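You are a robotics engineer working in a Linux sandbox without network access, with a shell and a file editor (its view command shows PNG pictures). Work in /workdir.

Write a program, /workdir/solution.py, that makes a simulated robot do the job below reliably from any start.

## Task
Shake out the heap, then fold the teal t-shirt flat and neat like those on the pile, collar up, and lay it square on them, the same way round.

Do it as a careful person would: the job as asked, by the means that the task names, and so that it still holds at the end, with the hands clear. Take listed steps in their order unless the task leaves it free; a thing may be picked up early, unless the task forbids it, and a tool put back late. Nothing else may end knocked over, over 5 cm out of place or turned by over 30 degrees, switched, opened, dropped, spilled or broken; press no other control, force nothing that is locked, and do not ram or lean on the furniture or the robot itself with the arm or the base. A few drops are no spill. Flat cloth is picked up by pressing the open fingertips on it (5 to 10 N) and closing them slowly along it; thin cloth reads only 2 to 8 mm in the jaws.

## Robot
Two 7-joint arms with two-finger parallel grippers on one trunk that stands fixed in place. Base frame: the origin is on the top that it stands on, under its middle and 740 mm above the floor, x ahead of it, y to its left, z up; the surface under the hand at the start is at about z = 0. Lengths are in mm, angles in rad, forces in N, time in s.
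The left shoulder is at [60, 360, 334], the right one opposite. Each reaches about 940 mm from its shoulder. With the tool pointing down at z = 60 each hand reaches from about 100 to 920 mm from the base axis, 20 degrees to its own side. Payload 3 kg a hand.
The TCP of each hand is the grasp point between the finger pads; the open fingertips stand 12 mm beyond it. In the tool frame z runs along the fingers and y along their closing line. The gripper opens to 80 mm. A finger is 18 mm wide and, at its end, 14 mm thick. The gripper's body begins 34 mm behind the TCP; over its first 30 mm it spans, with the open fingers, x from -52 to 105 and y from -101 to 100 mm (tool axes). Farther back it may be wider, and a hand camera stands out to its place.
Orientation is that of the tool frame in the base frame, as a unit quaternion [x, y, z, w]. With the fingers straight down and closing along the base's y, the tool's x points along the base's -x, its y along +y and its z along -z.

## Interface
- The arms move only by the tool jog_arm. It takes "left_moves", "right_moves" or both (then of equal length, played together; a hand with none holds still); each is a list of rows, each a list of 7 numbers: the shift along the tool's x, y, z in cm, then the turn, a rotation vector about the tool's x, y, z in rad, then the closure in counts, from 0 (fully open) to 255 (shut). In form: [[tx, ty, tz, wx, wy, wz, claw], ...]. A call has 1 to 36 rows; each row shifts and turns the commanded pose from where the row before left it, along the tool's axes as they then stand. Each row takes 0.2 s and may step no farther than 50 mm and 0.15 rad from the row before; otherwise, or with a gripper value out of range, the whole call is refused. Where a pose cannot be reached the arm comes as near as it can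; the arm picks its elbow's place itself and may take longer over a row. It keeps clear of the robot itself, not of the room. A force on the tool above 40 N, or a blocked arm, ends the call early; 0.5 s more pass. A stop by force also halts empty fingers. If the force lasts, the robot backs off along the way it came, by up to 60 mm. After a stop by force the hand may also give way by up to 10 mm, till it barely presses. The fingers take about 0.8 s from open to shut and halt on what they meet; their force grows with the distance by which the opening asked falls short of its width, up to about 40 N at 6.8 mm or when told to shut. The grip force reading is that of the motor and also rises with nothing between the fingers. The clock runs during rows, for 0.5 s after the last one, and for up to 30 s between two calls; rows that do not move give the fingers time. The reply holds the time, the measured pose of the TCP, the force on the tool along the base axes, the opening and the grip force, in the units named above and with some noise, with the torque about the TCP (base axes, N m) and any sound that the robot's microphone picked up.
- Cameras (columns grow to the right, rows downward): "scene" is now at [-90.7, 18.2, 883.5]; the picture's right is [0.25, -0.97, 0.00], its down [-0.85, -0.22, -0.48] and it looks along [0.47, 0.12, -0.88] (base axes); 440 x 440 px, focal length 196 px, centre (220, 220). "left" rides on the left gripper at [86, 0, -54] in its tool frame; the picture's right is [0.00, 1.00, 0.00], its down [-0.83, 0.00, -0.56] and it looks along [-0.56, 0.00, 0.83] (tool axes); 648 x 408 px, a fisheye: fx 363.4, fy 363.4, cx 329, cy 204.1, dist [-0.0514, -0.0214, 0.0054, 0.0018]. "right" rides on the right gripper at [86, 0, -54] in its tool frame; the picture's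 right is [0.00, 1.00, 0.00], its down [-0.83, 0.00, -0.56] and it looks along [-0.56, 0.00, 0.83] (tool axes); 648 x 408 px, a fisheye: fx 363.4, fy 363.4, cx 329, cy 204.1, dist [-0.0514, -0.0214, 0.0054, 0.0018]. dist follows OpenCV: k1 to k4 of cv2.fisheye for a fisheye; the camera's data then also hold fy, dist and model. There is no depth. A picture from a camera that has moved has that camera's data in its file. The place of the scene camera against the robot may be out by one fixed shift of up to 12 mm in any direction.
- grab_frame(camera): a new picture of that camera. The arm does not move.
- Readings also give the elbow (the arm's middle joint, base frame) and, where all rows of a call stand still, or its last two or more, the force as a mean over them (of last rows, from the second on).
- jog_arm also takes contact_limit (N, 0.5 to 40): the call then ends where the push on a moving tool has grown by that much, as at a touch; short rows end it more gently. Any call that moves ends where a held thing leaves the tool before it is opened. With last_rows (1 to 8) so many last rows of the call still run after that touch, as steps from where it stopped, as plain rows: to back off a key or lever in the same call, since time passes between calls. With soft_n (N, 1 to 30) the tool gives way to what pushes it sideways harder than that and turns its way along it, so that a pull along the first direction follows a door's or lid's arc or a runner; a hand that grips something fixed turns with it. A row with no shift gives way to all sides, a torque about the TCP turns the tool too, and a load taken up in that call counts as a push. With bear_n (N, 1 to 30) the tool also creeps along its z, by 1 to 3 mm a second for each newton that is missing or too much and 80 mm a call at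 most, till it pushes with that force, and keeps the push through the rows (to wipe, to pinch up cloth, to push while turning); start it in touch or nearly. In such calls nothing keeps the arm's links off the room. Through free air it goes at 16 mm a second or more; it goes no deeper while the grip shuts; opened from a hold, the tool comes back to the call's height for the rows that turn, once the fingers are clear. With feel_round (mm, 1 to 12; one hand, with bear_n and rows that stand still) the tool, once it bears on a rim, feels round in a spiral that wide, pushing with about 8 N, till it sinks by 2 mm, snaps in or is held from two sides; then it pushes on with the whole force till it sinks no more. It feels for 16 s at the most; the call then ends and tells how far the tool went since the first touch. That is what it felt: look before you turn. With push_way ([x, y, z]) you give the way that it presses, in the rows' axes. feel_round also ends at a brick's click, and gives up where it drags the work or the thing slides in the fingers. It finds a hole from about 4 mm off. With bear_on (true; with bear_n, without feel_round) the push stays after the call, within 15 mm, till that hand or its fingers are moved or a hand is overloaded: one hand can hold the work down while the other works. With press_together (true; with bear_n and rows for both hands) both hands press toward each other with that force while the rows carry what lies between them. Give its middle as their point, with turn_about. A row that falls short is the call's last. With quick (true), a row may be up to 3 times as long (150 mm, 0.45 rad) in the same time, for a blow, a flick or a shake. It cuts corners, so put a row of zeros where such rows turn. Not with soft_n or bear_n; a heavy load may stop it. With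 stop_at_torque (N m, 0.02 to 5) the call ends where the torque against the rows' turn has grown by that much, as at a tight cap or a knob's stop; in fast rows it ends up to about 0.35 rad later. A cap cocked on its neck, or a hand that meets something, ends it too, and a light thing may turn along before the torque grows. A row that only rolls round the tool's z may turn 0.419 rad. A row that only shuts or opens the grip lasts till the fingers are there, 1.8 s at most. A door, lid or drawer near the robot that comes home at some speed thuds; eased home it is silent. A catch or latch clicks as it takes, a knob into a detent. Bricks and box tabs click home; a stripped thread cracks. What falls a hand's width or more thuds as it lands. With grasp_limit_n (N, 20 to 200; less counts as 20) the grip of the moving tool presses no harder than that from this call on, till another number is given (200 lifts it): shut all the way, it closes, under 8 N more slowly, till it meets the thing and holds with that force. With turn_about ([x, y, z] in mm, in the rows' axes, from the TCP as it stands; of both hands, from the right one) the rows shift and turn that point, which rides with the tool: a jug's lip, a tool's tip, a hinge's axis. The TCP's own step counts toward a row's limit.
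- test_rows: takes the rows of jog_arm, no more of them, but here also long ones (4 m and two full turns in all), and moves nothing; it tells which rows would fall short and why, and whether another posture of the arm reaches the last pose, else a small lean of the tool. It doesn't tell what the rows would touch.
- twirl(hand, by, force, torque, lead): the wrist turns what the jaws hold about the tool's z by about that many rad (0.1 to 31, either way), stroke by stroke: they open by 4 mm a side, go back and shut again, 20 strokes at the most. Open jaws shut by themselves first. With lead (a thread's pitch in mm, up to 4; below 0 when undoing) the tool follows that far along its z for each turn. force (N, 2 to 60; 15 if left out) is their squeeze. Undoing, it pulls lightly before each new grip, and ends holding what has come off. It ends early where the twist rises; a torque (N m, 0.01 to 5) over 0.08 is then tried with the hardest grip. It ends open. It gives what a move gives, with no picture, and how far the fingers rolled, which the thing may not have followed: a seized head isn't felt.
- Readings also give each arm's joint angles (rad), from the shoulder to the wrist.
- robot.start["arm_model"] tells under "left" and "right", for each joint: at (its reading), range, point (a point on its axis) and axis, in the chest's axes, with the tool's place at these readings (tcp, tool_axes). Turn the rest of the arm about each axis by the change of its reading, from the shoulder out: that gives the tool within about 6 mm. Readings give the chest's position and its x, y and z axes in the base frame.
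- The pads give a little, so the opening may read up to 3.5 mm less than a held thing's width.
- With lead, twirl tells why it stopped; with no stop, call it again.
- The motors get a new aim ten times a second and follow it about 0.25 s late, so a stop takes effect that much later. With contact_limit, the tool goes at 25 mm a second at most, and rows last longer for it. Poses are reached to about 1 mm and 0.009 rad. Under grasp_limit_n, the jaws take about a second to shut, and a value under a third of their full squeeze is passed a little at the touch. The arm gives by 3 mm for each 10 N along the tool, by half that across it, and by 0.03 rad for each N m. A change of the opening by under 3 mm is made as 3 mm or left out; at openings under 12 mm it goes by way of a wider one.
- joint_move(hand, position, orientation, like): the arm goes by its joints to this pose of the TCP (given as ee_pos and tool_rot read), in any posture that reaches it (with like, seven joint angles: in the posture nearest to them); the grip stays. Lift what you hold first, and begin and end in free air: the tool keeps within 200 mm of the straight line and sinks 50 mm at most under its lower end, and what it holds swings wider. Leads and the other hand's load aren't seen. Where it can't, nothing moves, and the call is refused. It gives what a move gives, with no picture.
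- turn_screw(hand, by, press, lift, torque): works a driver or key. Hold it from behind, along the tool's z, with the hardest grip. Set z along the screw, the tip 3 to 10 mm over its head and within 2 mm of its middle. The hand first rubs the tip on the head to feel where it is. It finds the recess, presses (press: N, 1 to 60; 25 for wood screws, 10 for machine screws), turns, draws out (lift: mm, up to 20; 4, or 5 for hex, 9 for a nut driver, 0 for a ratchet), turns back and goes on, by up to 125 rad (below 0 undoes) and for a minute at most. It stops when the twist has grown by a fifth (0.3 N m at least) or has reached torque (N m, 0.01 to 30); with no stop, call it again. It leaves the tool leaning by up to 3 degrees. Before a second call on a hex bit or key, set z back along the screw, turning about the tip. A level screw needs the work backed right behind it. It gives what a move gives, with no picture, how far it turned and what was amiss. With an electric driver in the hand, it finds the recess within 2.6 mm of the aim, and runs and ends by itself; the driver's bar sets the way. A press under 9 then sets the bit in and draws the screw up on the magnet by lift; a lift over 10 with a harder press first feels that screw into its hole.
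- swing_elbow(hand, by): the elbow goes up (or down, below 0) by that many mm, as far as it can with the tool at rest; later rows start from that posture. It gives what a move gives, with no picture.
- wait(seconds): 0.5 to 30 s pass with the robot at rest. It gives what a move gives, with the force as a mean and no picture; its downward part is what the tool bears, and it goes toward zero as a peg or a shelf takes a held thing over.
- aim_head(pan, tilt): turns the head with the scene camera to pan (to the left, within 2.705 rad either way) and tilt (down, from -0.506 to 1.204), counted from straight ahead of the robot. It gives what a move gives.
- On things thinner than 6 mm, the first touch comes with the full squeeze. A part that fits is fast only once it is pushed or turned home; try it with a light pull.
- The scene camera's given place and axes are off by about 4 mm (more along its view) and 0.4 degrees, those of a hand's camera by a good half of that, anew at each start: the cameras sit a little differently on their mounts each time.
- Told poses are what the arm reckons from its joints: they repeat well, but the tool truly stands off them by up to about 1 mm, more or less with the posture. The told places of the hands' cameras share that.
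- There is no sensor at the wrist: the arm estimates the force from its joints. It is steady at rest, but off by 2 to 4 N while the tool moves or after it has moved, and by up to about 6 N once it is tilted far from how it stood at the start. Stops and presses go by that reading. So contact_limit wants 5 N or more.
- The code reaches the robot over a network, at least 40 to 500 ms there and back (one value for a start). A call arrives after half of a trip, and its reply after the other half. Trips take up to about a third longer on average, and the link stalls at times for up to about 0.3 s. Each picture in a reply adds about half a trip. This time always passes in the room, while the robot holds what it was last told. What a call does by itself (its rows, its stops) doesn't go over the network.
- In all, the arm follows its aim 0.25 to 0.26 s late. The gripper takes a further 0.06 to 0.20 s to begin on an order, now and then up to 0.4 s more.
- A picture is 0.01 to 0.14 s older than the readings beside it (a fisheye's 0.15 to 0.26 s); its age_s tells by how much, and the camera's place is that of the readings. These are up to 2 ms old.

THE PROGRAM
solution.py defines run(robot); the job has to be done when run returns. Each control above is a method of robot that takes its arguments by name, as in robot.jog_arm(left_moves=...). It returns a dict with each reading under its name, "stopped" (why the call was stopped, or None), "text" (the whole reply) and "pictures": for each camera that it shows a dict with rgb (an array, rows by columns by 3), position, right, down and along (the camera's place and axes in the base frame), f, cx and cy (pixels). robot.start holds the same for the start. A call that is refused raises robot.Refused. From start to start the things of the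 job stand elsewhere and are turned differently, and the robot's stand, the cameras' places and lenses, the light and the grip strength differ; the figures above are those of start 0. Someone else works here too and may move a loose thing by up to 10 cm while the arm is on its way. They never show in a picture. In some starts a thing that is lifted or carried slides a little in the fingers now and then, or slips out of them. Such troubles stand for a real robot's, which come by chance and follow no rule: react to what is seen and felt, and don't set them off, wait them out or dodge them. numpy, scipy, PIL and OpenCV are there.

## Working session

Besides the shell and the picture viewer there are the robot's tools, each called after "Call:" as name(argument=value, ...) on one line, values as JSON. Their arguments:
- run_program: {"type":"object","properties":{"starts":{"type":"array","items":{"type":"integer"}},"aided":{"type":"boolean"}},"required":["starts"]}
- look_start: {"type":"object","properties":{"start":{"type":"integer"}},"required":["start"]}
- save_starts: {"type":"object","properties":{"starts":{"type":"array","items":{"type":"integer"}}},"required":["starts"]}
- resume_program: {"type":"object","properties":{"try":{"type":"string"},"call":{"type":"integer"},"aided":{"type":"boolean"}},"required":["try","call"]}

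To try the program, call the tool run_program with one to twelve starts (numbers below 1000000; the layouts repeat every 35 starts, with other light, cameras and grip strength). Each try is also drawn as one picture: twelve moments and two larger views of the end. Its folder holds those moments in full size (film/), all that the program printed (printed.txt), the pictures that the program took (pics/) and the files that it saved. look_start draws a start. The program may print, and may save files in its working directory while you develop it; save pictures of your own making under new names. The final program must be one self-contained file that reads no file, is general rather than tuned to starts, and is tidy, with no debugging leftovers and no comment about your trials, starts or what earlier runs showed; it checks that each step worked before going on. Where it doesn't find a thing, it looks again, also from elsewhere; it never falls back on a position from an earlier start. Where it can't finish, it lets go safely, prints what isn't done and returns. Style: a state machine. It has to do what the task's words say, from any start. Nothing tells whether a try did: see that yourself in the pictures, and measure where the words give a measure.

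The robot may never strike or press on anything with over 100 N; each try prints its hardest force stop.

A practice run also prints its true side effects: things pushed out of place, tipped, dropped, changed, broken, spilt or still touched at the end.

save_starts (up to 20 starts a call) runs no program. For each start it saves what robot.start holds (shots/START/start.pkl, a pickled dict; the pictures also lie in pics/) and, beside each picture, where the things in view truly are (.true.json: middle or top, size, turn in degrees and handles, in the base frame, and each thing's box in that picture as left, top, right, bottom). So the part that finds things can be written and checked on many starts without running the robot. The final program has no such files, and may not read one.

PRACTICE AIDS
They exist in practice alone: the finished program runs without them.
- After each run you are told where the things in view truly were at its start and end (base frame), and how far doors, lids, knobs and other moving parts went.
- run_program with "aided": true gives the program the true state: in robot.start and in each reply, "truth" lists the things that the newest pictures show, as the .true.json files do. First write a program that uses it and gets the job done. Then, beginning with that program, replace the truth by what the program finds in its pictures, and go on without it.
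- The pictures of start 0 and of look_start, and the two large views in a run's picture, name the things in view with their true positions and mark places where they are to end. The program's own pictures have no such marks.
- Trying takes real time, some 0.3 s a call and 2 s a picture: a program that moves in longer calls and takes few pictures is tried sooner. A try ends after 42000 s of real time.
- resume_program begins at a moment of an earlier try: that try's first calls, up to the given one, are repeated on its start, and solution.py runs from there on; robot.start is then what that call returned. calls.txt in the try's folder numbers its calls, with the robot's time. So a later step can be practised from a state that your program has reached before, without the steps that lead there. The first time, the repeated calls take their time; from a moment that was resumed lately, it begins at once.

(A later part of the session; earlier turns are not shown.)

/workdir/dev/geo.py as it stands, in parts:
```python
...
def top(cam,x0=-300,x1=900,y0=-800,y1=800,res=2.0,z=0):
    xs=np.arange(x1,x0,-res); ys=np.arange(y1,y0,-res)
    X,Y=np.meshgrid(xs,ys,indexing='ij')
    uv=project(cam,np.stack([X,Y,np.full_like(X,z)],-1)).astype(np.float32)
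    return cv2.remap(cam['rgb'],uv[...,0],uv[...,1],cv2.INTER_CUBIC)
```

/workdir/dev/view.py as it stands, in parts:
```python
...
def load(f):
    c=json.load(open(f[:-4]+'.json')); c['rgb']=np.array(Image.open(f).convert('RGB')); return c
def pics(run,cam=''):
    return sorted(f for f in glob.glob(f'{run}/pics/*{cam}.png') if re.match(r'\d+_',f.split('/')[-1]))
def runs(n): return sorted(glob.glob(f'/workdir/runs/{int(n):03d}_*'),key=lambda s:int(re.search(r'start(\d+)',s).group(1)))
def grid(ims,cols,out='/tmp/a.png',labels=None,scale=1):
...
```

View /tmp/a.png

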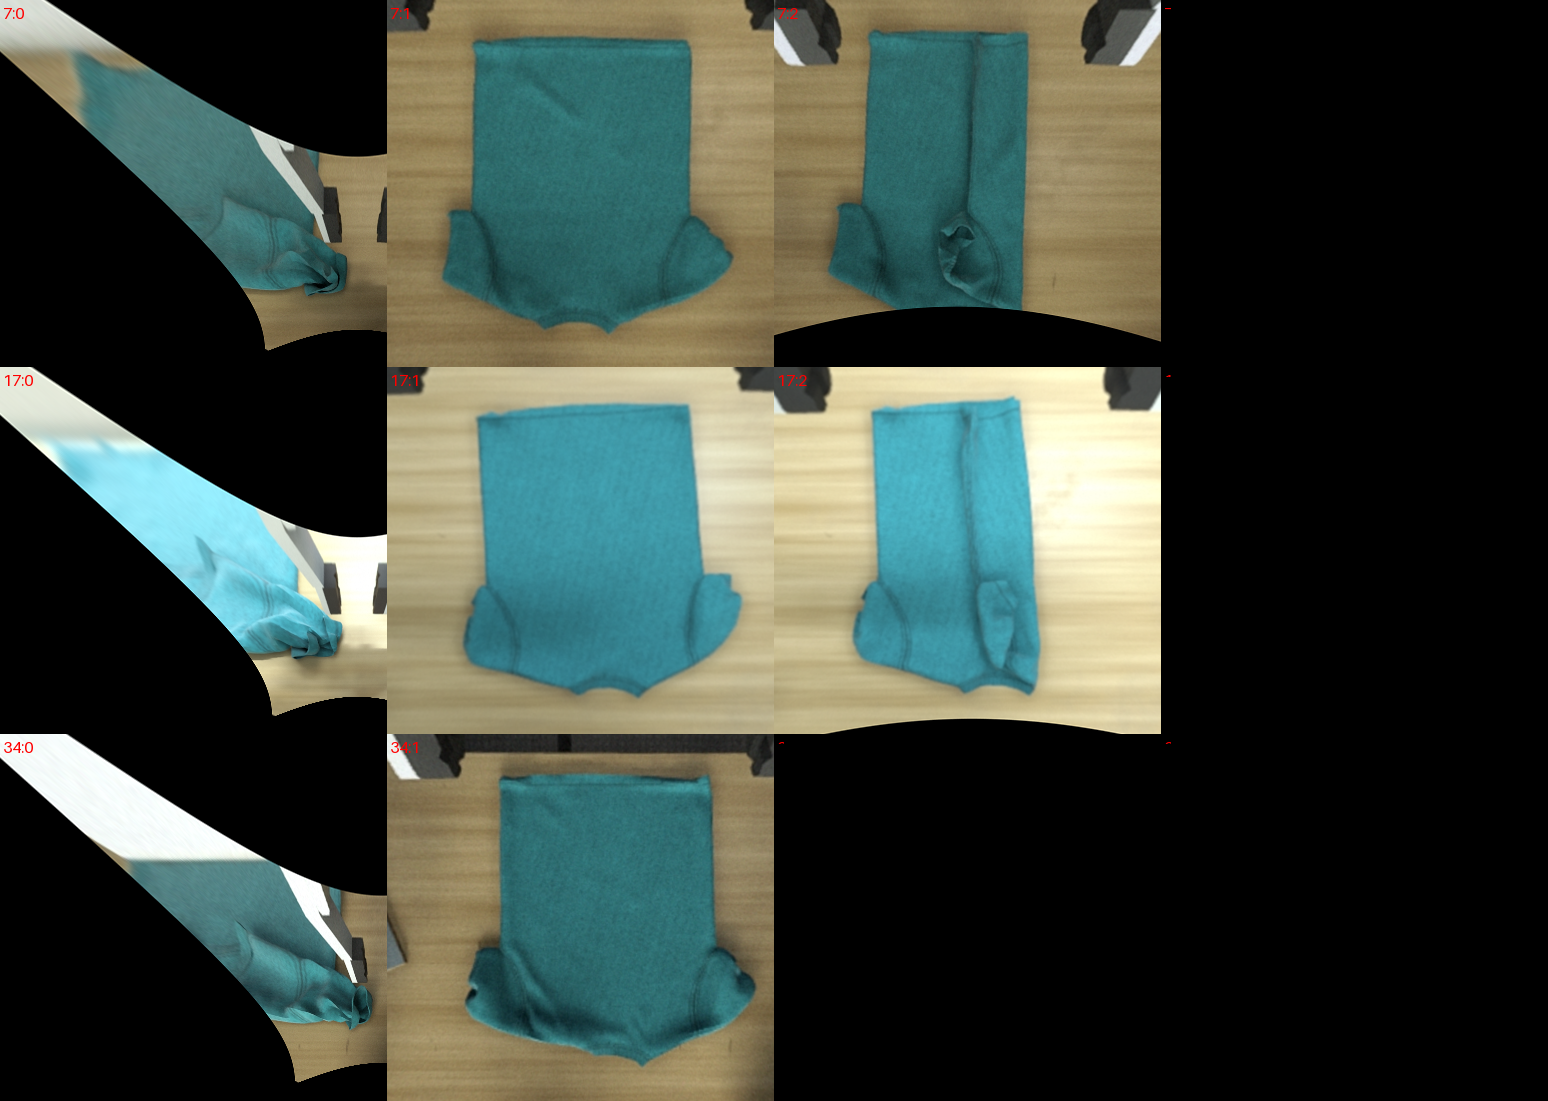

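View /tmp/b.png

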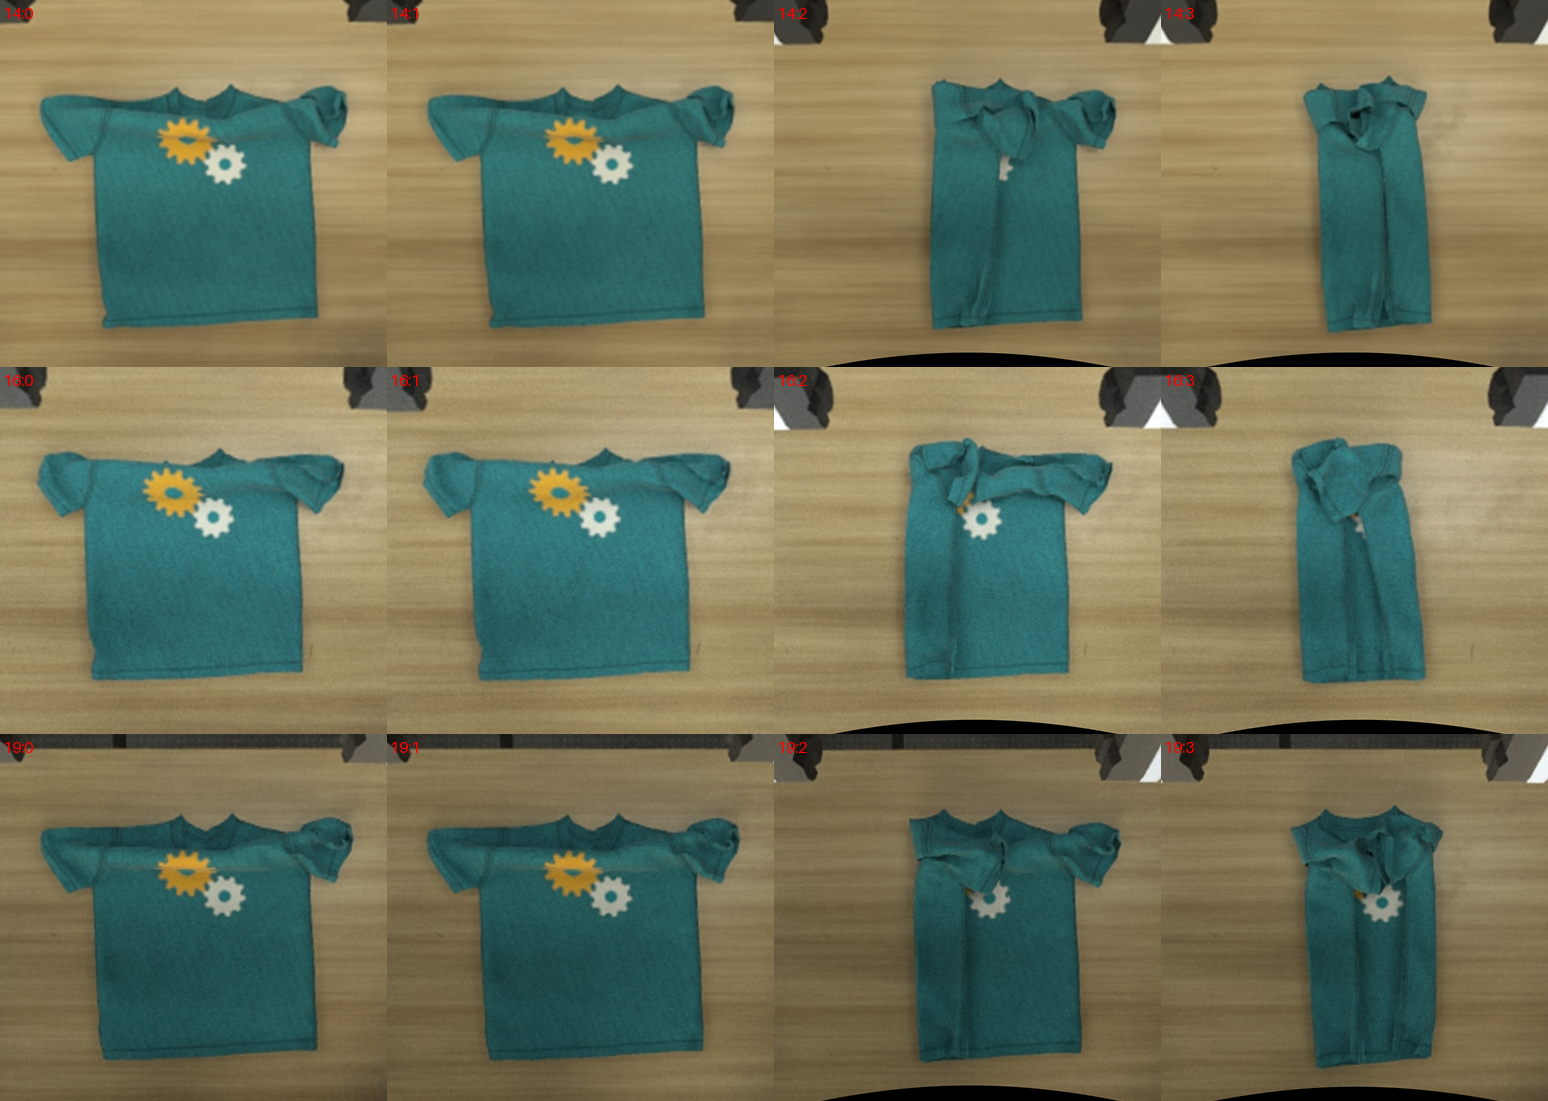

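```bash
cd /workdir; ls; ls dev runs; cat dev/base.py; cat solution.py | sed -n '/^def run/,$p'
```

```text
dev
pics
runs
shots
solution.py
start0
dev:
base.py
geo.py
kin.py
mock.py
view.py

runs:
002_start1
004_start0
005_start0
005_start16
005_start3
005_start7
006_start0
006_start10
006_start15
006_start16
006_start18
006_start24
006_start3
006_start34
006_start4
006_start6
006_start7
006_start9
007_start0
007_start14
007_start15
007_start16
007_start17
007_start19
007_start23
007_start25
007_start3
007_start34
007_start5
007_start7
import time, os, json
import numpy as np
import cv2
from scipy.spatial.transform import Rotation as Rot

HANDS = ("left", "right")
LOG = open("log.txt", "w", buffering=1)
def log(*a): print(*a, file=LOG)
def down(yaw=0.0): return Rot.from_euler("z", yaw) * Rot.from_quat([0, 1, 0, 0])
def counts(mm): return int(round(255 * (1 - mm / 80)))
def wrap(a, p=np.pi): return (a + p / 2) % p - p / 2
def unit(v): return np.asarray(v, float) / np.linalg.norm(v)
def ang(v): return np.arctan2(v[1], v[0])
def at(p, z): return np.array([p[0], p[1], z], float)
def shirt(r): return [t for t in r["truth"] if t["name"] == "teal t-shirt"][0]

class Arms:
    def __init__(self, robot):
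        self.robot = robot
        self.last = robot.start
        self.claw = {h: counts(max(0, min(80, robot.start[h + "_width"]))) if robot.start[h + "_width"] > 15 else 255 for h in HANDS}
        self.aim = {h: Rot.from_quat(self.last[h + "_tool_rot"]) for h in HANDS}
    def pos(self, h): return np.array(self.last[h + "_ee_pos"], float)
    def rot(self, h): return self.aim[h]
    def width(self, h): return self.last[h + "_width"]
    def force(self, h): return np.array(self.last[h + "_force"], float)
    def play(self, paths, **kw):
        n = len(next(iter(paths.values())))
        prev = {h: self.pos(h) for h in paths}
        for i in range(0, n, 36):
            t = time.time(); rows = {}
            for h, path in paths.items():
                p, r = prev[h], self.aim[h]; rows[h] = []
                for q, s, c in path[i:i + 36]:
                    rows[h].append([float(v) for v in (*(r.inv().apply(np.asarray(q) - p) / 10), *(r.inv() * s).as_rotvec(), c)])
                    p, r = np.asarray(q, float), s
                prev[h], self.aim[h], self.claw[h] = p, r, c
            self.last = self.robot.jog_arm(**{h + "_moves": r for h, r in rows.items()}, **kw)
            log("  jog", len(rows[h]), "real %.0f" % (time.time()-t), "t", self.last["time"], self.last["stopped"], [(h, prev[h].round().tolist(), self.last[h+"_ee_pos"], self.last[h+"_width"], self.last[h+"_force"]) for h in rows])
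            extra = [k for k in self.last if k not in self.robot.start and "joints allow" not in k and k != "truth"]
            if extra: log("   ", {k: self.last[k] for k in extra})
            for h in paths:
                m = Rot.from_quat(self.last[h + "_tool_rot"])
                if self.last["stopped"] or (m.inv() * self.aim[h]).magnitude() > 0.04:
                    log("   RESYNC", h, (m.inv() * self.aim[h]).magnitude()); self.aim[h] = m
            if self.last["stopped"]: break
        return self.last
    def go(self, step=48.0, turn=0.145, hold=0, kw=None, **goals):
        goals = {h: (g if isinstance(g, list) else [g]) for h, g in goals.items()}
        cur = {h: (self.pos(h), self.rot(h), self.claw[h]) for h in goals}
        paths = {h: [] for h in goals}
        m = max(len(g) for g in goals.values())
        goals = {h: g + [(None,)] * (m - len(g)) for h, g in goals.items()}
        for k in range(m):
            nxt = {}; n = 1
            for h, g in goals.items():
                p, r, c = (list(g[k]) + [None, None])[:3]
                p = cur[h][0] if p is None else np.array(p, float)
                r = cur[h][1] if r is None else r
                c = cur[h][2] if c is None else c
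                nxt[h] = (p, r, c)
                n = max(n, int(np.ceil(np.linalg.norm(p - cur[h][0]) / step)), int(np.ceil((cur[h][1].inv() * r).magnitude() / turn)))
            for h in goals:
                (p0, r0, c0), (p1, r1, c1) = cur[h], nxt[h]
                w = (r0.inv() * r1).as_rotvec()
                for i in range(1, n + 1):
                    paths[h].append((p0 + (p1 - p0) * i / n, r0 * Rot.from_rotvec(w * i / n), c1))
            cur = nxt
        for h in goals: paths[h] += [paths[h][-1]] * hold
        return self.play(paths, **(kw or {}))

def snap(robot, cam, tag=""):
    r = robot.grab_frame(camera=cam)
    for t in r.get("truth", []):
        if t["name"] == "teal t-shirt": log("SNAP", tag, cam, t)
    return r
def yaw_for(h, d):
    """tool yaw with the closing line along d"""
    mid = -0.6 if h == "left" else 0.6
    return mid + wrap(ang(d) - np.pi / 2 - mid)
def pinch(a, spots, gap=40, n=7, z=16, over=100):
    c = counts(gap)
    a.go(**{h: [(at(p, over), down(y), c), (at(p, z), down(y), c)] for h, (p, y) in spots.items()})
    a.play({h: [(a.pos(h), a.rot(h), int(v)) for v in [c, c, *np.linspace(c, 255, 5)[1:], 255]] for h in spots}, bear_n=n)
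def view(c, H=560, yaw=0.0):
    r = down(yaw) * Rot.from_euler("y", 0.45)
    return at(c, H) - r.apply([86, 0, -54]), r, 0
def run(robot):
    try: k = STARTS.index(int(os.getcwd().split("start")[-1]))
    except ValueError: k = int(os.environ.get("K", 0))
    a = Arms(robot)
    s = shirt(robot.start)
    pile = max((t for t in robot.start["truth"] if t["name"].startswith("folded")), key=lambda t: t["centre"][2])
    Y = pile["centre"][1] - 470 if pile["centre"][1] < 410 else -60
    robot.aim_head(pan=0.0, tilt=0.95)
    def look(c, tag, H=560):
        a.go(right=[(at(a.pos("right"), max(150, a.pos("right")[2])),), view(c, H)], left=[(at(a.pos("left"), max(150, a.pos("left")[2])),), ([380, max(c[1] + 330, 250), 300], down(-0.5), 0)])
        return shirt(snap(robot, "right", tag))
    c = np.array(s["centre"][:2]); p = np.array(s["own_corners"][2][:2]); d = unit(p - c)
    yaw = wrap(ang(d) - np.pi / 2)
    a.go(left=([400, 520, 400], down(0)), right=(at(p, 250), down(yaw)))
    pinch(a, dict(right=(p - 8 * d, yaw)))
    a.go(right=[(at(p, 250), None), ([400, Y + 160, 540], down(0))])
    snap(robot, "scene", "lifted")
    a.go(right=[([400, Y + 160, 480],), ([400, Y - 310, 70],)], left=[(None,), view([400, Y + 100], 450)])
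    s = shirt(snap(robot, "left", "laid"))
    p = np.array(s["own_corners"][3][:2]); c = np.array(s["centre"][:2]); d = unit(p - c)
    pinch(a, dict(left=(p - 8 * d, wrap(ang(d) - np.pi / 2))))
    W = 220
    facedown = k % 4 == 3
    X0, X1 = (640, 290) if facedown else (200, 550)
    a.go(right=[(at(a.pos("right"), 200),), ([X0, Y - W, 380],)], left=[(at(p, 200),), ([X0, Y + W, 380],)])
    snap(robot, "scene", "both")
    a.go(left=[([X0, Y + W, 320],), ([X1, Y + W - 10, 25],)], right=[([X0, Y - W, 320],), ([X1, Y - W + 10, 25],)])
    a.go(left=(None, None, counts(30)), right=(None, None, counts(30)))
    a.go(left=([X1, Y + W + 25, 45],), right=([X1, Y - W - 25, 45],))
    s = look([400, Y], "spread")
    # hem
    h = sorted((np.array(q[:2]) for q in s["own_corners"][:2]), key=lambda q: -q[1])
    lat = unit(h[0] - h[1]); ax = np.array([lat[1], -lat[0]]); ax *= np.sign(ax @ (np.array(s["centre"][:2]) - h[0]))
    gap = 36
    if k % 2: dl, dr, inl, inr = ax, ax, 10 * ax - 16 * lat, 10 * ax + 16 * lat
    else: dl, dr = unit(ax - lat), unit(ax + lat); inl, inr = 18 * dl, 18 * dr
    pinch(a, dict(left=(h[0] + inl, yaw_for("left", dl)), right=(h[1] + inr, yaw_for("right", dr))), gap)
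    W = np.linalg.norm(h[0] + inl - h[1] - inr) / 2
    X0, X1 = 175, 620
    a.go(left=[(at(a.pos("left"), 120),), ([X0 + 60, Y + W, 480],)], right=[(at(a.pos("right"), 120),), ([X0 + 60, Y - W, 480],)], hold=2)
    snap(robot, "scene", "hem")
    a.go(left=[([X0, Y + W, 430],), ([X1 - 40, Y + W, 35],), ([X1, Y + W, 22],)], right=[([X0, Y - W, 430],), ([X1 - 40, Y - W, 35],), ([X1, Y - W, 22],)])
    a.go(left=(None, None, counts(30)), right=(None, None, counts(30)))
    a.go(left=([X1 + 20, Y + W, 50],), right=([X1 + 20, Y - W, 50],))
    s = look([400, Y], "flat")
    h = sorted((np.array(q[:2]) for q in s["own_corners"][:2]), key=lambda q: -q[1])
    o = (h[0] + h[1]) / 2; ax = unit(np.array(s["neck"][:2]) - o); lat = np.array([-ax[1], ax[0]])
    half = [88, 82, 92][k % 3]
    for side in (1, -1):
        hem = max((np.array(q[:2]) for q in s["own_corners"][:2]), key=lambda q: side * q @ lat)
        slv = max((np.array(q[:2]) for q in s["own_corners"][2:]), key=lambda q: side * q @ lat)
        near, far = ("left", "right") if side * lat[1] > 0 else ("right", "left")
        g = {near: slv - side * 14 * lat - 14 * ax, far: hem - side * 10 * lat + 18 * ax}
        pinch(a, {hh: (q, yaw_for(hh, lat)) for hh, q in g.items()}, 36)
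        paths = {}
        for hh, q in g.items():
            D = side * (q - o) @ lat - half
            foot = q - side * D * lat
            paths[hh] = [(at(foot + side * lat * (D - 4 * t / np.pi) * np.cos(t), 16 + 10 * t / np.pi + 0.65 * D * np.sin(t)), a.rot(hh), 255) for t in np.linspace(0, np.pi, 11)[1:]]
        a.play(paths)
        a.go(**{hh: (None, None, counts(26)) for hh in g})
        a.go(**{hh: (a.pos(hh) + at(-side * 18 * lat, 25),) for hh in g})
        s = look([400, Y], "side%d" % side, 500)
    n = np.array(s["neck"][:2]); h = [np.array(q[:2]) for q in s["own_corners"][:2]]
    o = (h[0] + h[1]) / 2; ax = unit(n - o); lat = np.array([-ax[1], ax[0]]); L = np.linalg.norm(n - o) + 12
    foldat = L - 222
    log("L", L)
    variant = 1 if k >= 8 else 2
    sg = {"left": np.sign(lat[1]), "right": -np.sign(lat[1])}
    if variant == 2: g = {hh: o + 10 * ax + sg[hh] * 68 * lat for hh in HANDS}; D = foldat - 10; way = ax
    else: g = {hh: o + (L - 22) * ax + sg[hh] * 70 * lat for hh in HANDS}; D = L - 22 - foldat; way = -ax
    pinch(a, {hh: (q, yaw_for(hh, ax)) for hh, q in g.items()}, 40, z=20)
    a.play({hh: [(at(q + way * (D - (D - 8 * t / np.pi) * np.cos(t)), 18 + 16 * t / np.pi + 0.7 * D * np.sin(t)), a.rot(hh), 255) for t in np.linspace(0, np.pi, 14)[1:]] for hh, q in g.items()})
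    a.go(**{hh: (None, None, counts(28)) for hh in g})
    a.go(**{hh: (a.pos(hh) + at(18 * way, 25),) for hh in g})
    s = look(o + ax * 200, "half", 420)
    cs = np.array(s["corners"])[:, :2]
    e = np.min((cs - o) @ way); mid = np.mean((cs - o) @ lat)
    edge = o + e * way + mid * lat
    log("edge", edge, "planned", o + foldat * ax)
    py = np.radians(pile["yaw"]); pax = np.array([np.sin(py), -np.cos(py)]); plat = np.array([-pax[1], pax[0]]); pc = np.array(pile["centre"][:2])
    a.go(right=([400, -380, 300], down(0), 0))
    y0 = yaw_for("left", ax)
    pinch(a, {"left": (edge + [10, 20][k % 2] * way, y0)}, [44, 64][k % 2], z=26)
    E = pc + pax * (114 - 12)
    dy = (ang(pax) - ang(ax)) % (2 * np.pi)
    log("yaws", y0, dy)
    a.go(left=[(at(edge + 80 * way, 130),), (at(edge + 160 * way, 320),), ([430, 120, 330], down(y0 + dy / 2)), (at(E - 270 * pax, 320), down(y0 + dy))], step=40)
    snap(robot, "scene", "carry")
    a.go(left=[(at(E - 260 * pax, 290),), (at(E - 30 * pax, 92),), (at(E, 76),)], step=30)
    snap(robot, "scene", "down")
    a.go(left=(None, None, counts(36)))
    a.go(left=[(a.pos("left") + at(20 * pax, 25),), (a.pos("left") + at(20 * pax, 130),)])
    a.go(left=view(pc, 380), right=([400, -100, 300], down(0), 0))
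    snap(robot, "left", "end")
    a.go(left=view(pc - [60, 0], 250))
    snap(robot, "left", "end2")
```

```bash
cd /workdir; cat dev/geo.py dev/view.py dev/kin.py dev/mock.py
```

```text
import numpy as np, cv2
def project(cam,P):
    P=np.asarray(P,float); d=P-np.asarray(cam['position'])
    x=d@np.asarray(cam['right']); y=d@np.asarray(cam['down']); z=d@np.asarray(cam['along'])
    if cam.get('model')=='fisheye':
        r=np.hypot(x,y)+1e-9; t=np.arctan2(r,z); k=cam['dist']
        td=t*(1+k[0]*t**2+k[1]*t**4+k[2]*t**6+k[3]*t**8)
        u=cam['cx']+cam['f']*td*x/r; v=cam['cy']+cam.get('fy',cam['f'])*td*y/r
        bad=t>1.15
    else:
        zz=np.maximum(z,1e-6); u=cam['cx']+cam['f']*x/zz; v=cam['cy']+cam['f']*y/zz; bad=z<=1
    return np.stack([np.where(bad,-1e4,u),np.where(bad,-1e4,v)],-1)
def top(cam,x0=-300,x1=900,y0=-800,y1=800,res=2.0,z=0):
    xs=np.arange(x1,x0,-res); ys=np.arange(y1,y0,-res)
    X,Y=np.meshgrid(xs,ys,indexing='ij')
    uv=project(cam,np.stack([X,Y,np.full_like(X,z)],-1)).astype(np.float32)
    return cv2.remap(cam['rgb'],uv[...,0],uv[...,1],cv2.INTER_CUBIC)
import sys, json, glob, re, numpy as np, cv2
sys.path.insert(0,'/workdir/dev')
from geo import *
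from PIL import Image, ImageDraw
def load(f):
    c=json.load(open(f[:-4]+'.json')); c['rgb']=np.array(Image.open(f).convert('RGB')); return c
def pics(run,cam=''):
    return sorted(f for f in glob.glob(f'{run}/pics/*{cam}.png') if re.match(r'\d+_',f.split('/')[-1]))
def runs(n): return sorted(glob.glob(f'/workdir/runs/{int(n):03d}_*'),key=lambda s:int(re.search(r'start(\d+)',s).group(1)))
def grid(ims,cols,out='/tmp/a.png',labels=None,scale=1):
    ims=[Image.fromarray(i) if isinstance(i,np.ndarray) else i for i in ims]
    if scale!=1: ims=[i.resize((int(i.width*scale),int(i.height*scale)),Image.BICUBIC) for i in ims]
    w=max(i.width for i in ims); h=max(i.height for i in ims)
    W=Image.new('RGB',(w*cols,h*((len(ims)+cols-1)//cols)))
    for k,i in enumerate(ims):
        i=i.copy()
        if labels: ImageDraw.Draw(i).text((3,3),str(labels[k]),fill='red',font_size=16)
        W.paste(i,(w*(k%cols),h*(k//cols)))
    W.save(out)
import numpy as np, pickle
from scipy.spatial.transform import Rotation as Rot
M=pickle.load(open('/workdir/shots/0/start.pkl','rb'))['arm_model']
CH=np.array([0,0,334.])
def rod(a,t):
    K=np.array([[0,-a[2],a[1]],[a[2],0,-a[0]],[-a[1],a[0],0]]); return np.eye(3)+np.sin(t)*K+(1-np.cos(t))*K@K
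def fk(h,q):
    m=M[h]; R=np.eye(3); t=np.zeros(3); P=[];A=[]
    for i in range(7):
        a=np.array(m['axis'][i]); a/=np.linalg.norm(a); p=np.array(m['point'][i])
        P.append(R@p+t+CH); A.append(R@a)
        Ri=rod(a,q[i]-m['at'][i]); t=R@(p-Ri@p)+t; R=R@Ri
    return R@np.array(m['tcp'])+t+CH, R@np.array(m['tool_axes']).T, np.array(P), np.array(A)
def ik(h,p,R,q=None,it=80):
    m=M[h]; lo,hi=np.array(m['range']).T
    q=np.array(m['at'] if q is None else q,float)
    for _ in range(it):
        x,Q,P,A=fk(h,q)
        e=np.r_[(p-x)/500,Rot.from_matrix(R.as_matrix()@Q.T).as_rotvec()]
        if np.linalg.norm(e)<1e-3: break
        J=np.vstack([np.cross(A,x-P).T/500,A.T])
        e=e*min(1,0.3/np.linalg.norm(e))
        dq=J.T@np.linalg.solve(J@J.T+1e-3*np.eye(6),e)
        N=np.eye(7)-np.linalg.pinv(J)@J; g=np.zeros(7); g[2]=-0.3*q[2]; g[4]=-0.1*q[4]; dq=dq+N@g
        bad=((q+dq<lo)|(q+dq>hi))
        if bad.any():
            J[:,bad]=0; dq=J.T@np.linalg.solve(J@J.T+1e-3*np.eye(6),e)
        q=np.clip(q+dq,lo,hi)
    x,Q,P,A=fk(h,q)
    return q,np.linalg.norm(p-x),Rot.from_matrix(R.as_matrix()@Q.T).magnitude()
"""Kinematic stand-in for the robot, to catch program errors before a real try."""
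import sys, pickle, json, runpy, numpy as np
sys.path.insert(0,'/workdir/dev')
from kin import *
class Refused(Exception): pass
class Mock:
    Refused=Refused
    def __init__(s,i):
        s.start=pickle.load(open(f'/workdir/shots/{i}/start.pkl','rb'))
        s.start['truth']=json.load(open(f'/workdir/shots/{i}/pics/000_scene.true.json'))['things']
        s.p={h:np.array(s.start[h+'_ee_pos']) for h in ('left','right')}
        s.r={h:Rot.from_quat(s.start[h+'_tool_rot']) for h in s.p}
        s.q={h:np.array(s.start[h+'_joint angles']) for h in s.p}
        s.w={h:80. for h in s.p}; s.t=0
    def reply(s):
        d=dict(s.start); d['time']=round(s.t,1); d['pictures']={}
        for h in s.p:
            d[h+'_ee_pos']=s.p[h].round(1).tolist(); d[h+'_tool_rot']=s.r[h].as_quat().tolist(); d[h+'_width']=s.w[h]; d[h+'_joint angles']=s.q[h].tolist()
        return d
    def jog_arm(s,left_moves=None,right_moves=None,quick=False,**kw):
        if left_moves and right_moves: assert len(left_moves)==len(right_moves)
        for h,m in (('left',left_moves),('right',right_moves)):
            if not m: continue
            assert 1<=len(m)<=36; n=len(m); json.dumps(m); bad=0
            for row in m:
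                k=3 if quick else 1
                assert np.linalg.norm(row[:3])<=5*k+1e-6 and np.linalg.norm(row[3:6])<=0.15*k+1e-6 and 0<=row[6]<=255,row
                s.p[h]=s.p[h]+s.r[h].apply(np.array(row[:3])*10); s.r[h]=s.r[h]*Rot.from_rotvec(row[3:6]); s.w[h]=max(3.,80*(1-row[6]/255))
                s.q[h],e,a=ik(h,s.p[h],s.r[h],s.q[h],it=30)
                if e>3 or a>0.03: bad=(s.p[h].round(),round(e),round(a,2),s.q[h].round(2))
            if bad: print('!!! SHORT',h,bad)
        s.t+=0.2*n+0.8
        return s.reply()
    def grab_frame(s,camera):
        s.t+=0.3
        s.n=getattr(s,'n',0)+1
        import copy; T=copy.deepcopy(s.start['truth']); t=T[0]
        if s.n==2: t['own_corners'][3]=[350,70,0]; t['centre']=[400,-150,0]
        if s.n==4: t['own_corners']=[[250,100,0],[250,-220,0],[550,170,0],[550,-290,0]]; t['centre']=[400,-60,0]
        if s.n>4: t['own_corners']=[[610,100,0],[610,-220,0],[290,170,0],[290,-290,0]]; t['neck']=[220,-60,0]; t['corners']=[[440,30,0],[440,-150,0],[220,30,0],[220,-150,0]]
        return dict(stopped=None,truth=T,pictures={camera:s.start['pictures'][camera]})
    def aim_head(s,pan,tilt): s.t+=1; return s.reply()
    def wait(s,seconds): s.t+=seconds; return s.reply()
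    def test_rows(s,**kw): return dict(text='',stopped=None)
if __name__=='__main__':
    for i in sys.argv[1:]:
        runpy.run_path('/workdir/solution.py')['run'](Mock(int(i)))
```

```bash
cd /workdir; python3 -c "
import sys; sys.path.insert(0,'dev')
from view import *
R=runs(7)
ims=[];lab=[]
for r in R:
    P=pics(r,'right')
    for f in P[1:]:
        c=load(f); ims.append(top(c,100,750,-400,280,res=3)); lab.append(r.split('start')[1]+':'+f.split('/')[-1][:3])
print(len(ims))
grid(ims,8,'/tmp/a.png',lab)
"; ls runs/007_start0 runs/007_start0/pics; cat shots/0/pics/000_scene.true.json
```

```text
34
runs/007_start0:
calls.txt
film
film.png
log.txt
pics
printed.txt
solution.py

runs/007_start0/pics:
000_left.json
000_left.png
000_right.json
000_right.png
000_scene.json
000_scene.png
008_scene.json
008_scene.png
010_left.json
010_left.png
016_scene.json
016_scene.png
022_right.json
022_right.png
028_scene.json
028_scene.png
035_right.json
035_right.png
{"time_s": 0.0, "things": [{"name": "teal t-shirt", "centre": [414.0, 112.0, 32.0], "corners": [[525.0, 94.0, 4.0], [333.0, 210.0, 8.0], [306.0, 124.0, 2.0], [512.0, 39.0, 4.0]], "top_z": 111.0, "own_corners": [[488.0, 140.0, 1.0], [422.0, 111.0, 1.0], [337.0, 191.0, 1.0], [489.0, 55.0, 1.0]], "lies_open": 0.21, "neck": [327.0, 108.0, 5.0], "box": [206, 195, 246, 232]}, {"name": "folded teal t-shirt", "centre": [520.0, 489.0, 40.0], "size": [189.0, 229.0, 21.0], "yaw": 100.0, "tilt": 0, "foot_top_z": [30.0, 51.0], "box": [146, 163, 185, 195]}, {"name": "folded teal t-shirt", "centre": [509.0, 477.0, 19.0], "size": [189.0, 229.0, 21.0], "yaw": 98.0, "tilt": 0, "foot_top_z": [7.0, 31.0], "box": [148, 168, 187, 199]}, {"name": "shirt board", "centre": [528.0, 486.0, 5.0], "size": [240.0, 300.0, 9.0], "yaw": 99.0, "tilt":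 0, "foot_top_z": [0.0, 9.0], "box": [141, 160, 195, 206]}]}
```

View /tmp/a.png

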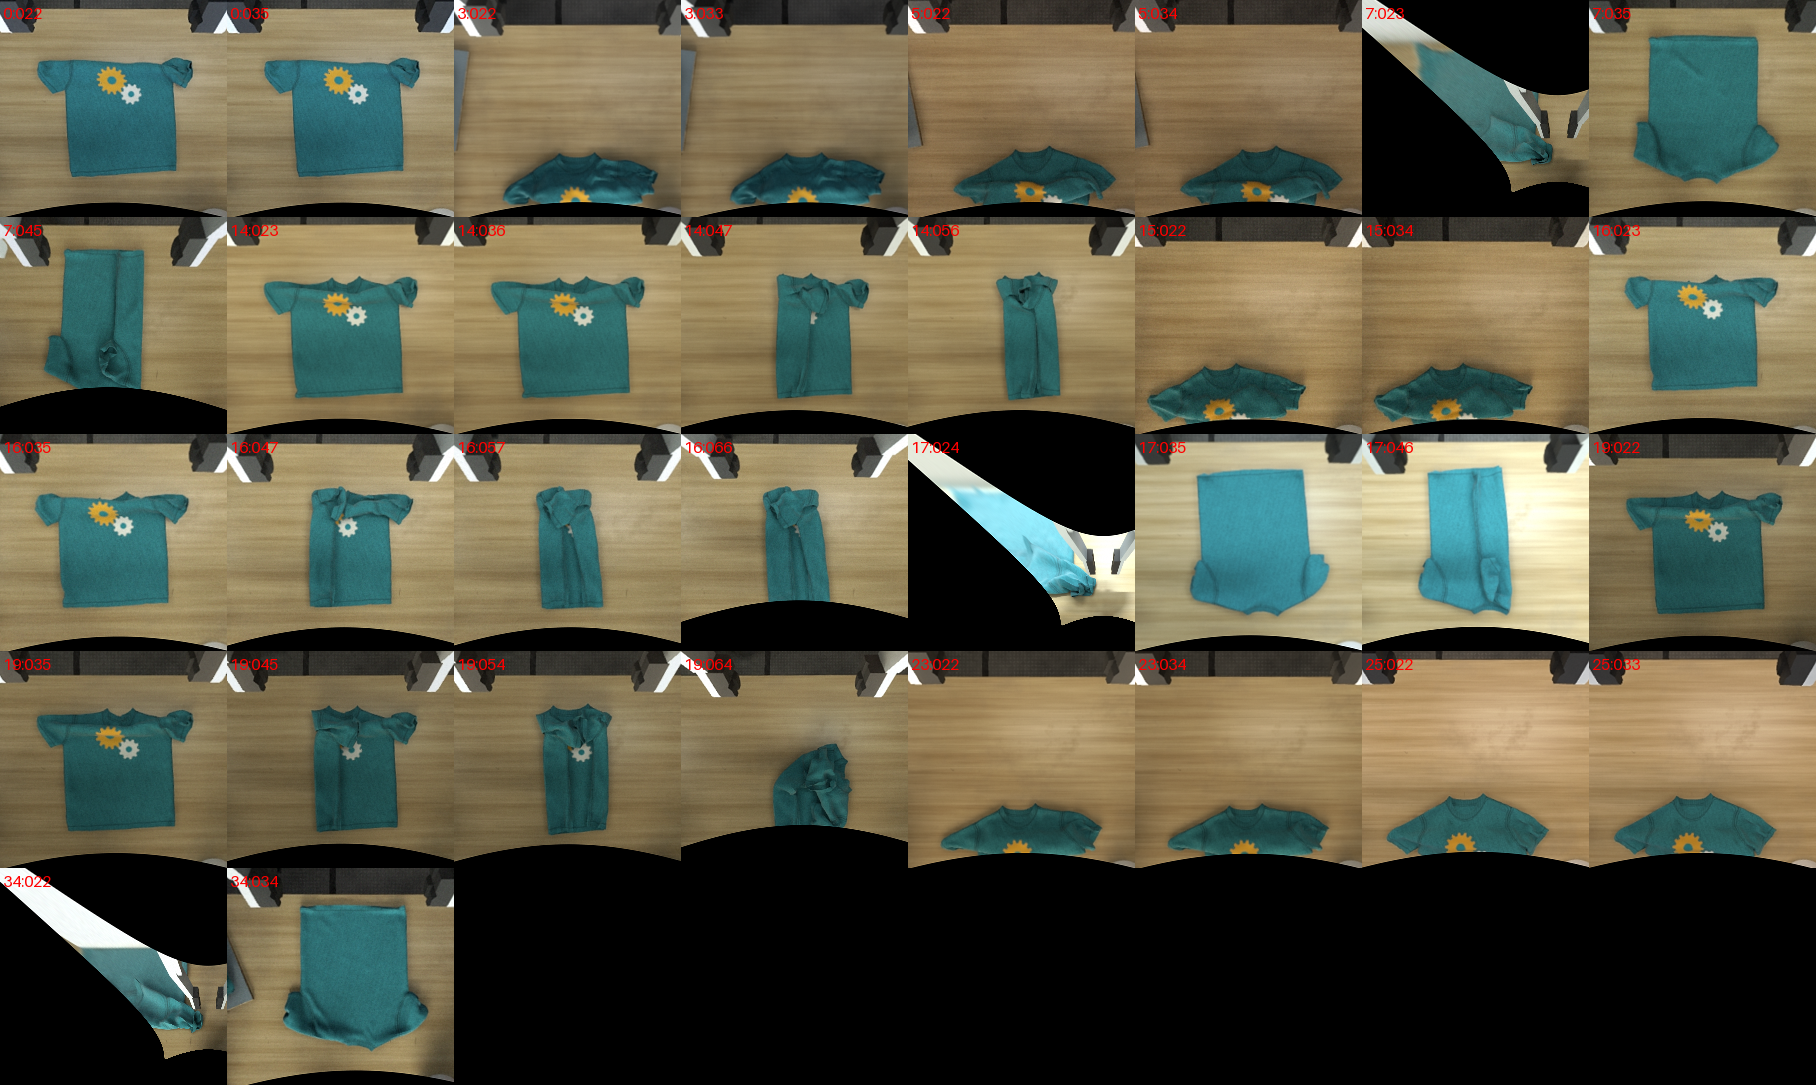

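View /workdir/start0/pics/000_scene.png

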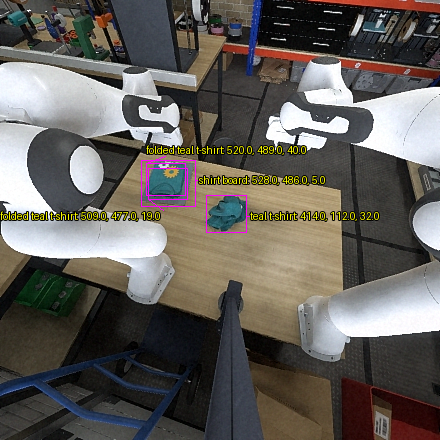

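```bash
cd /workdir; python3 -c "
import sys,pickle; sys.path.insert(0,'dev')
from view import *
ims=[];lab=[]
for i in range(35):
    s=pickle.load(open(f'shots/{i}/start.pkl','rb'))
    ims.append(top(s['pictures']['scene'],-200,950,-850,850,res=5)); lab.append(i)
grid(ims,6,'/tmp/a.png',lab)
s=pickle.load(open(f'shots/0/start.pkl','rb'))
import json
for k,v in s['arm_model']['right'].items(): print(k,v)
print(s.keys())
"
```

```text
at [0.42935, 0.04887, 0.08796, 1.96629, -0.00506, 1.12644, 0.52011]
range [[-2.86234, 2.86234], [-1.72788, 1.72788], [-2.86234, 2.86234], [0.10472, 3.03687], [-2.86234, 2.86234], [-0.57596, 3.12414], [-3.64774, 2.07694]]
point [[60.0, -360.0, 0.0], [60.0, -360.0, 0.0], [74.0, -353.6, 315.7], [145.7, -312.8, 311.6], [477.7, -123.5, 221.1], [477.7, -123.5, 221.1], [554.1, -79.8, 114.1]]
axis [[0.0, 0.0, 1.0], [-0.4163, 0.9092, 0.0], [0.0445, 0.0204, 0.9988], [-0.4945, 0.8692, 0.0043], [0.7839, 0.4481, -0.4297], [-0.4964, 0.8681, -0.0003], [0.0004, -0.0001, -1.0]]
slides [False, False, False, False, False, False, False]
tcp [554.1, -79.8, 14.1]
tool_axes [[-1.0, 0.0007, -0.0004], [0.0007, 1.0, -0.0001], [0.0004, -0.0001, -1.0]]
dict_keys(['stopped', 'text', 'time', 'left_ee_pos', 'left_tool_rot', 'left_force', 'left_torque', 'left_width', 'left_grip_force', 'left_joint angles', 'left_elbow', 'right_ee_pos', 'right_tool_rot', 'right_force', 'right_torque', 'right_width', 'right_grip_force', 'right_joint angles', 'right_elbow', 'chest position', 'chest axes', 'head pan, tilt', 'pictures', 'arm_model'])
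```

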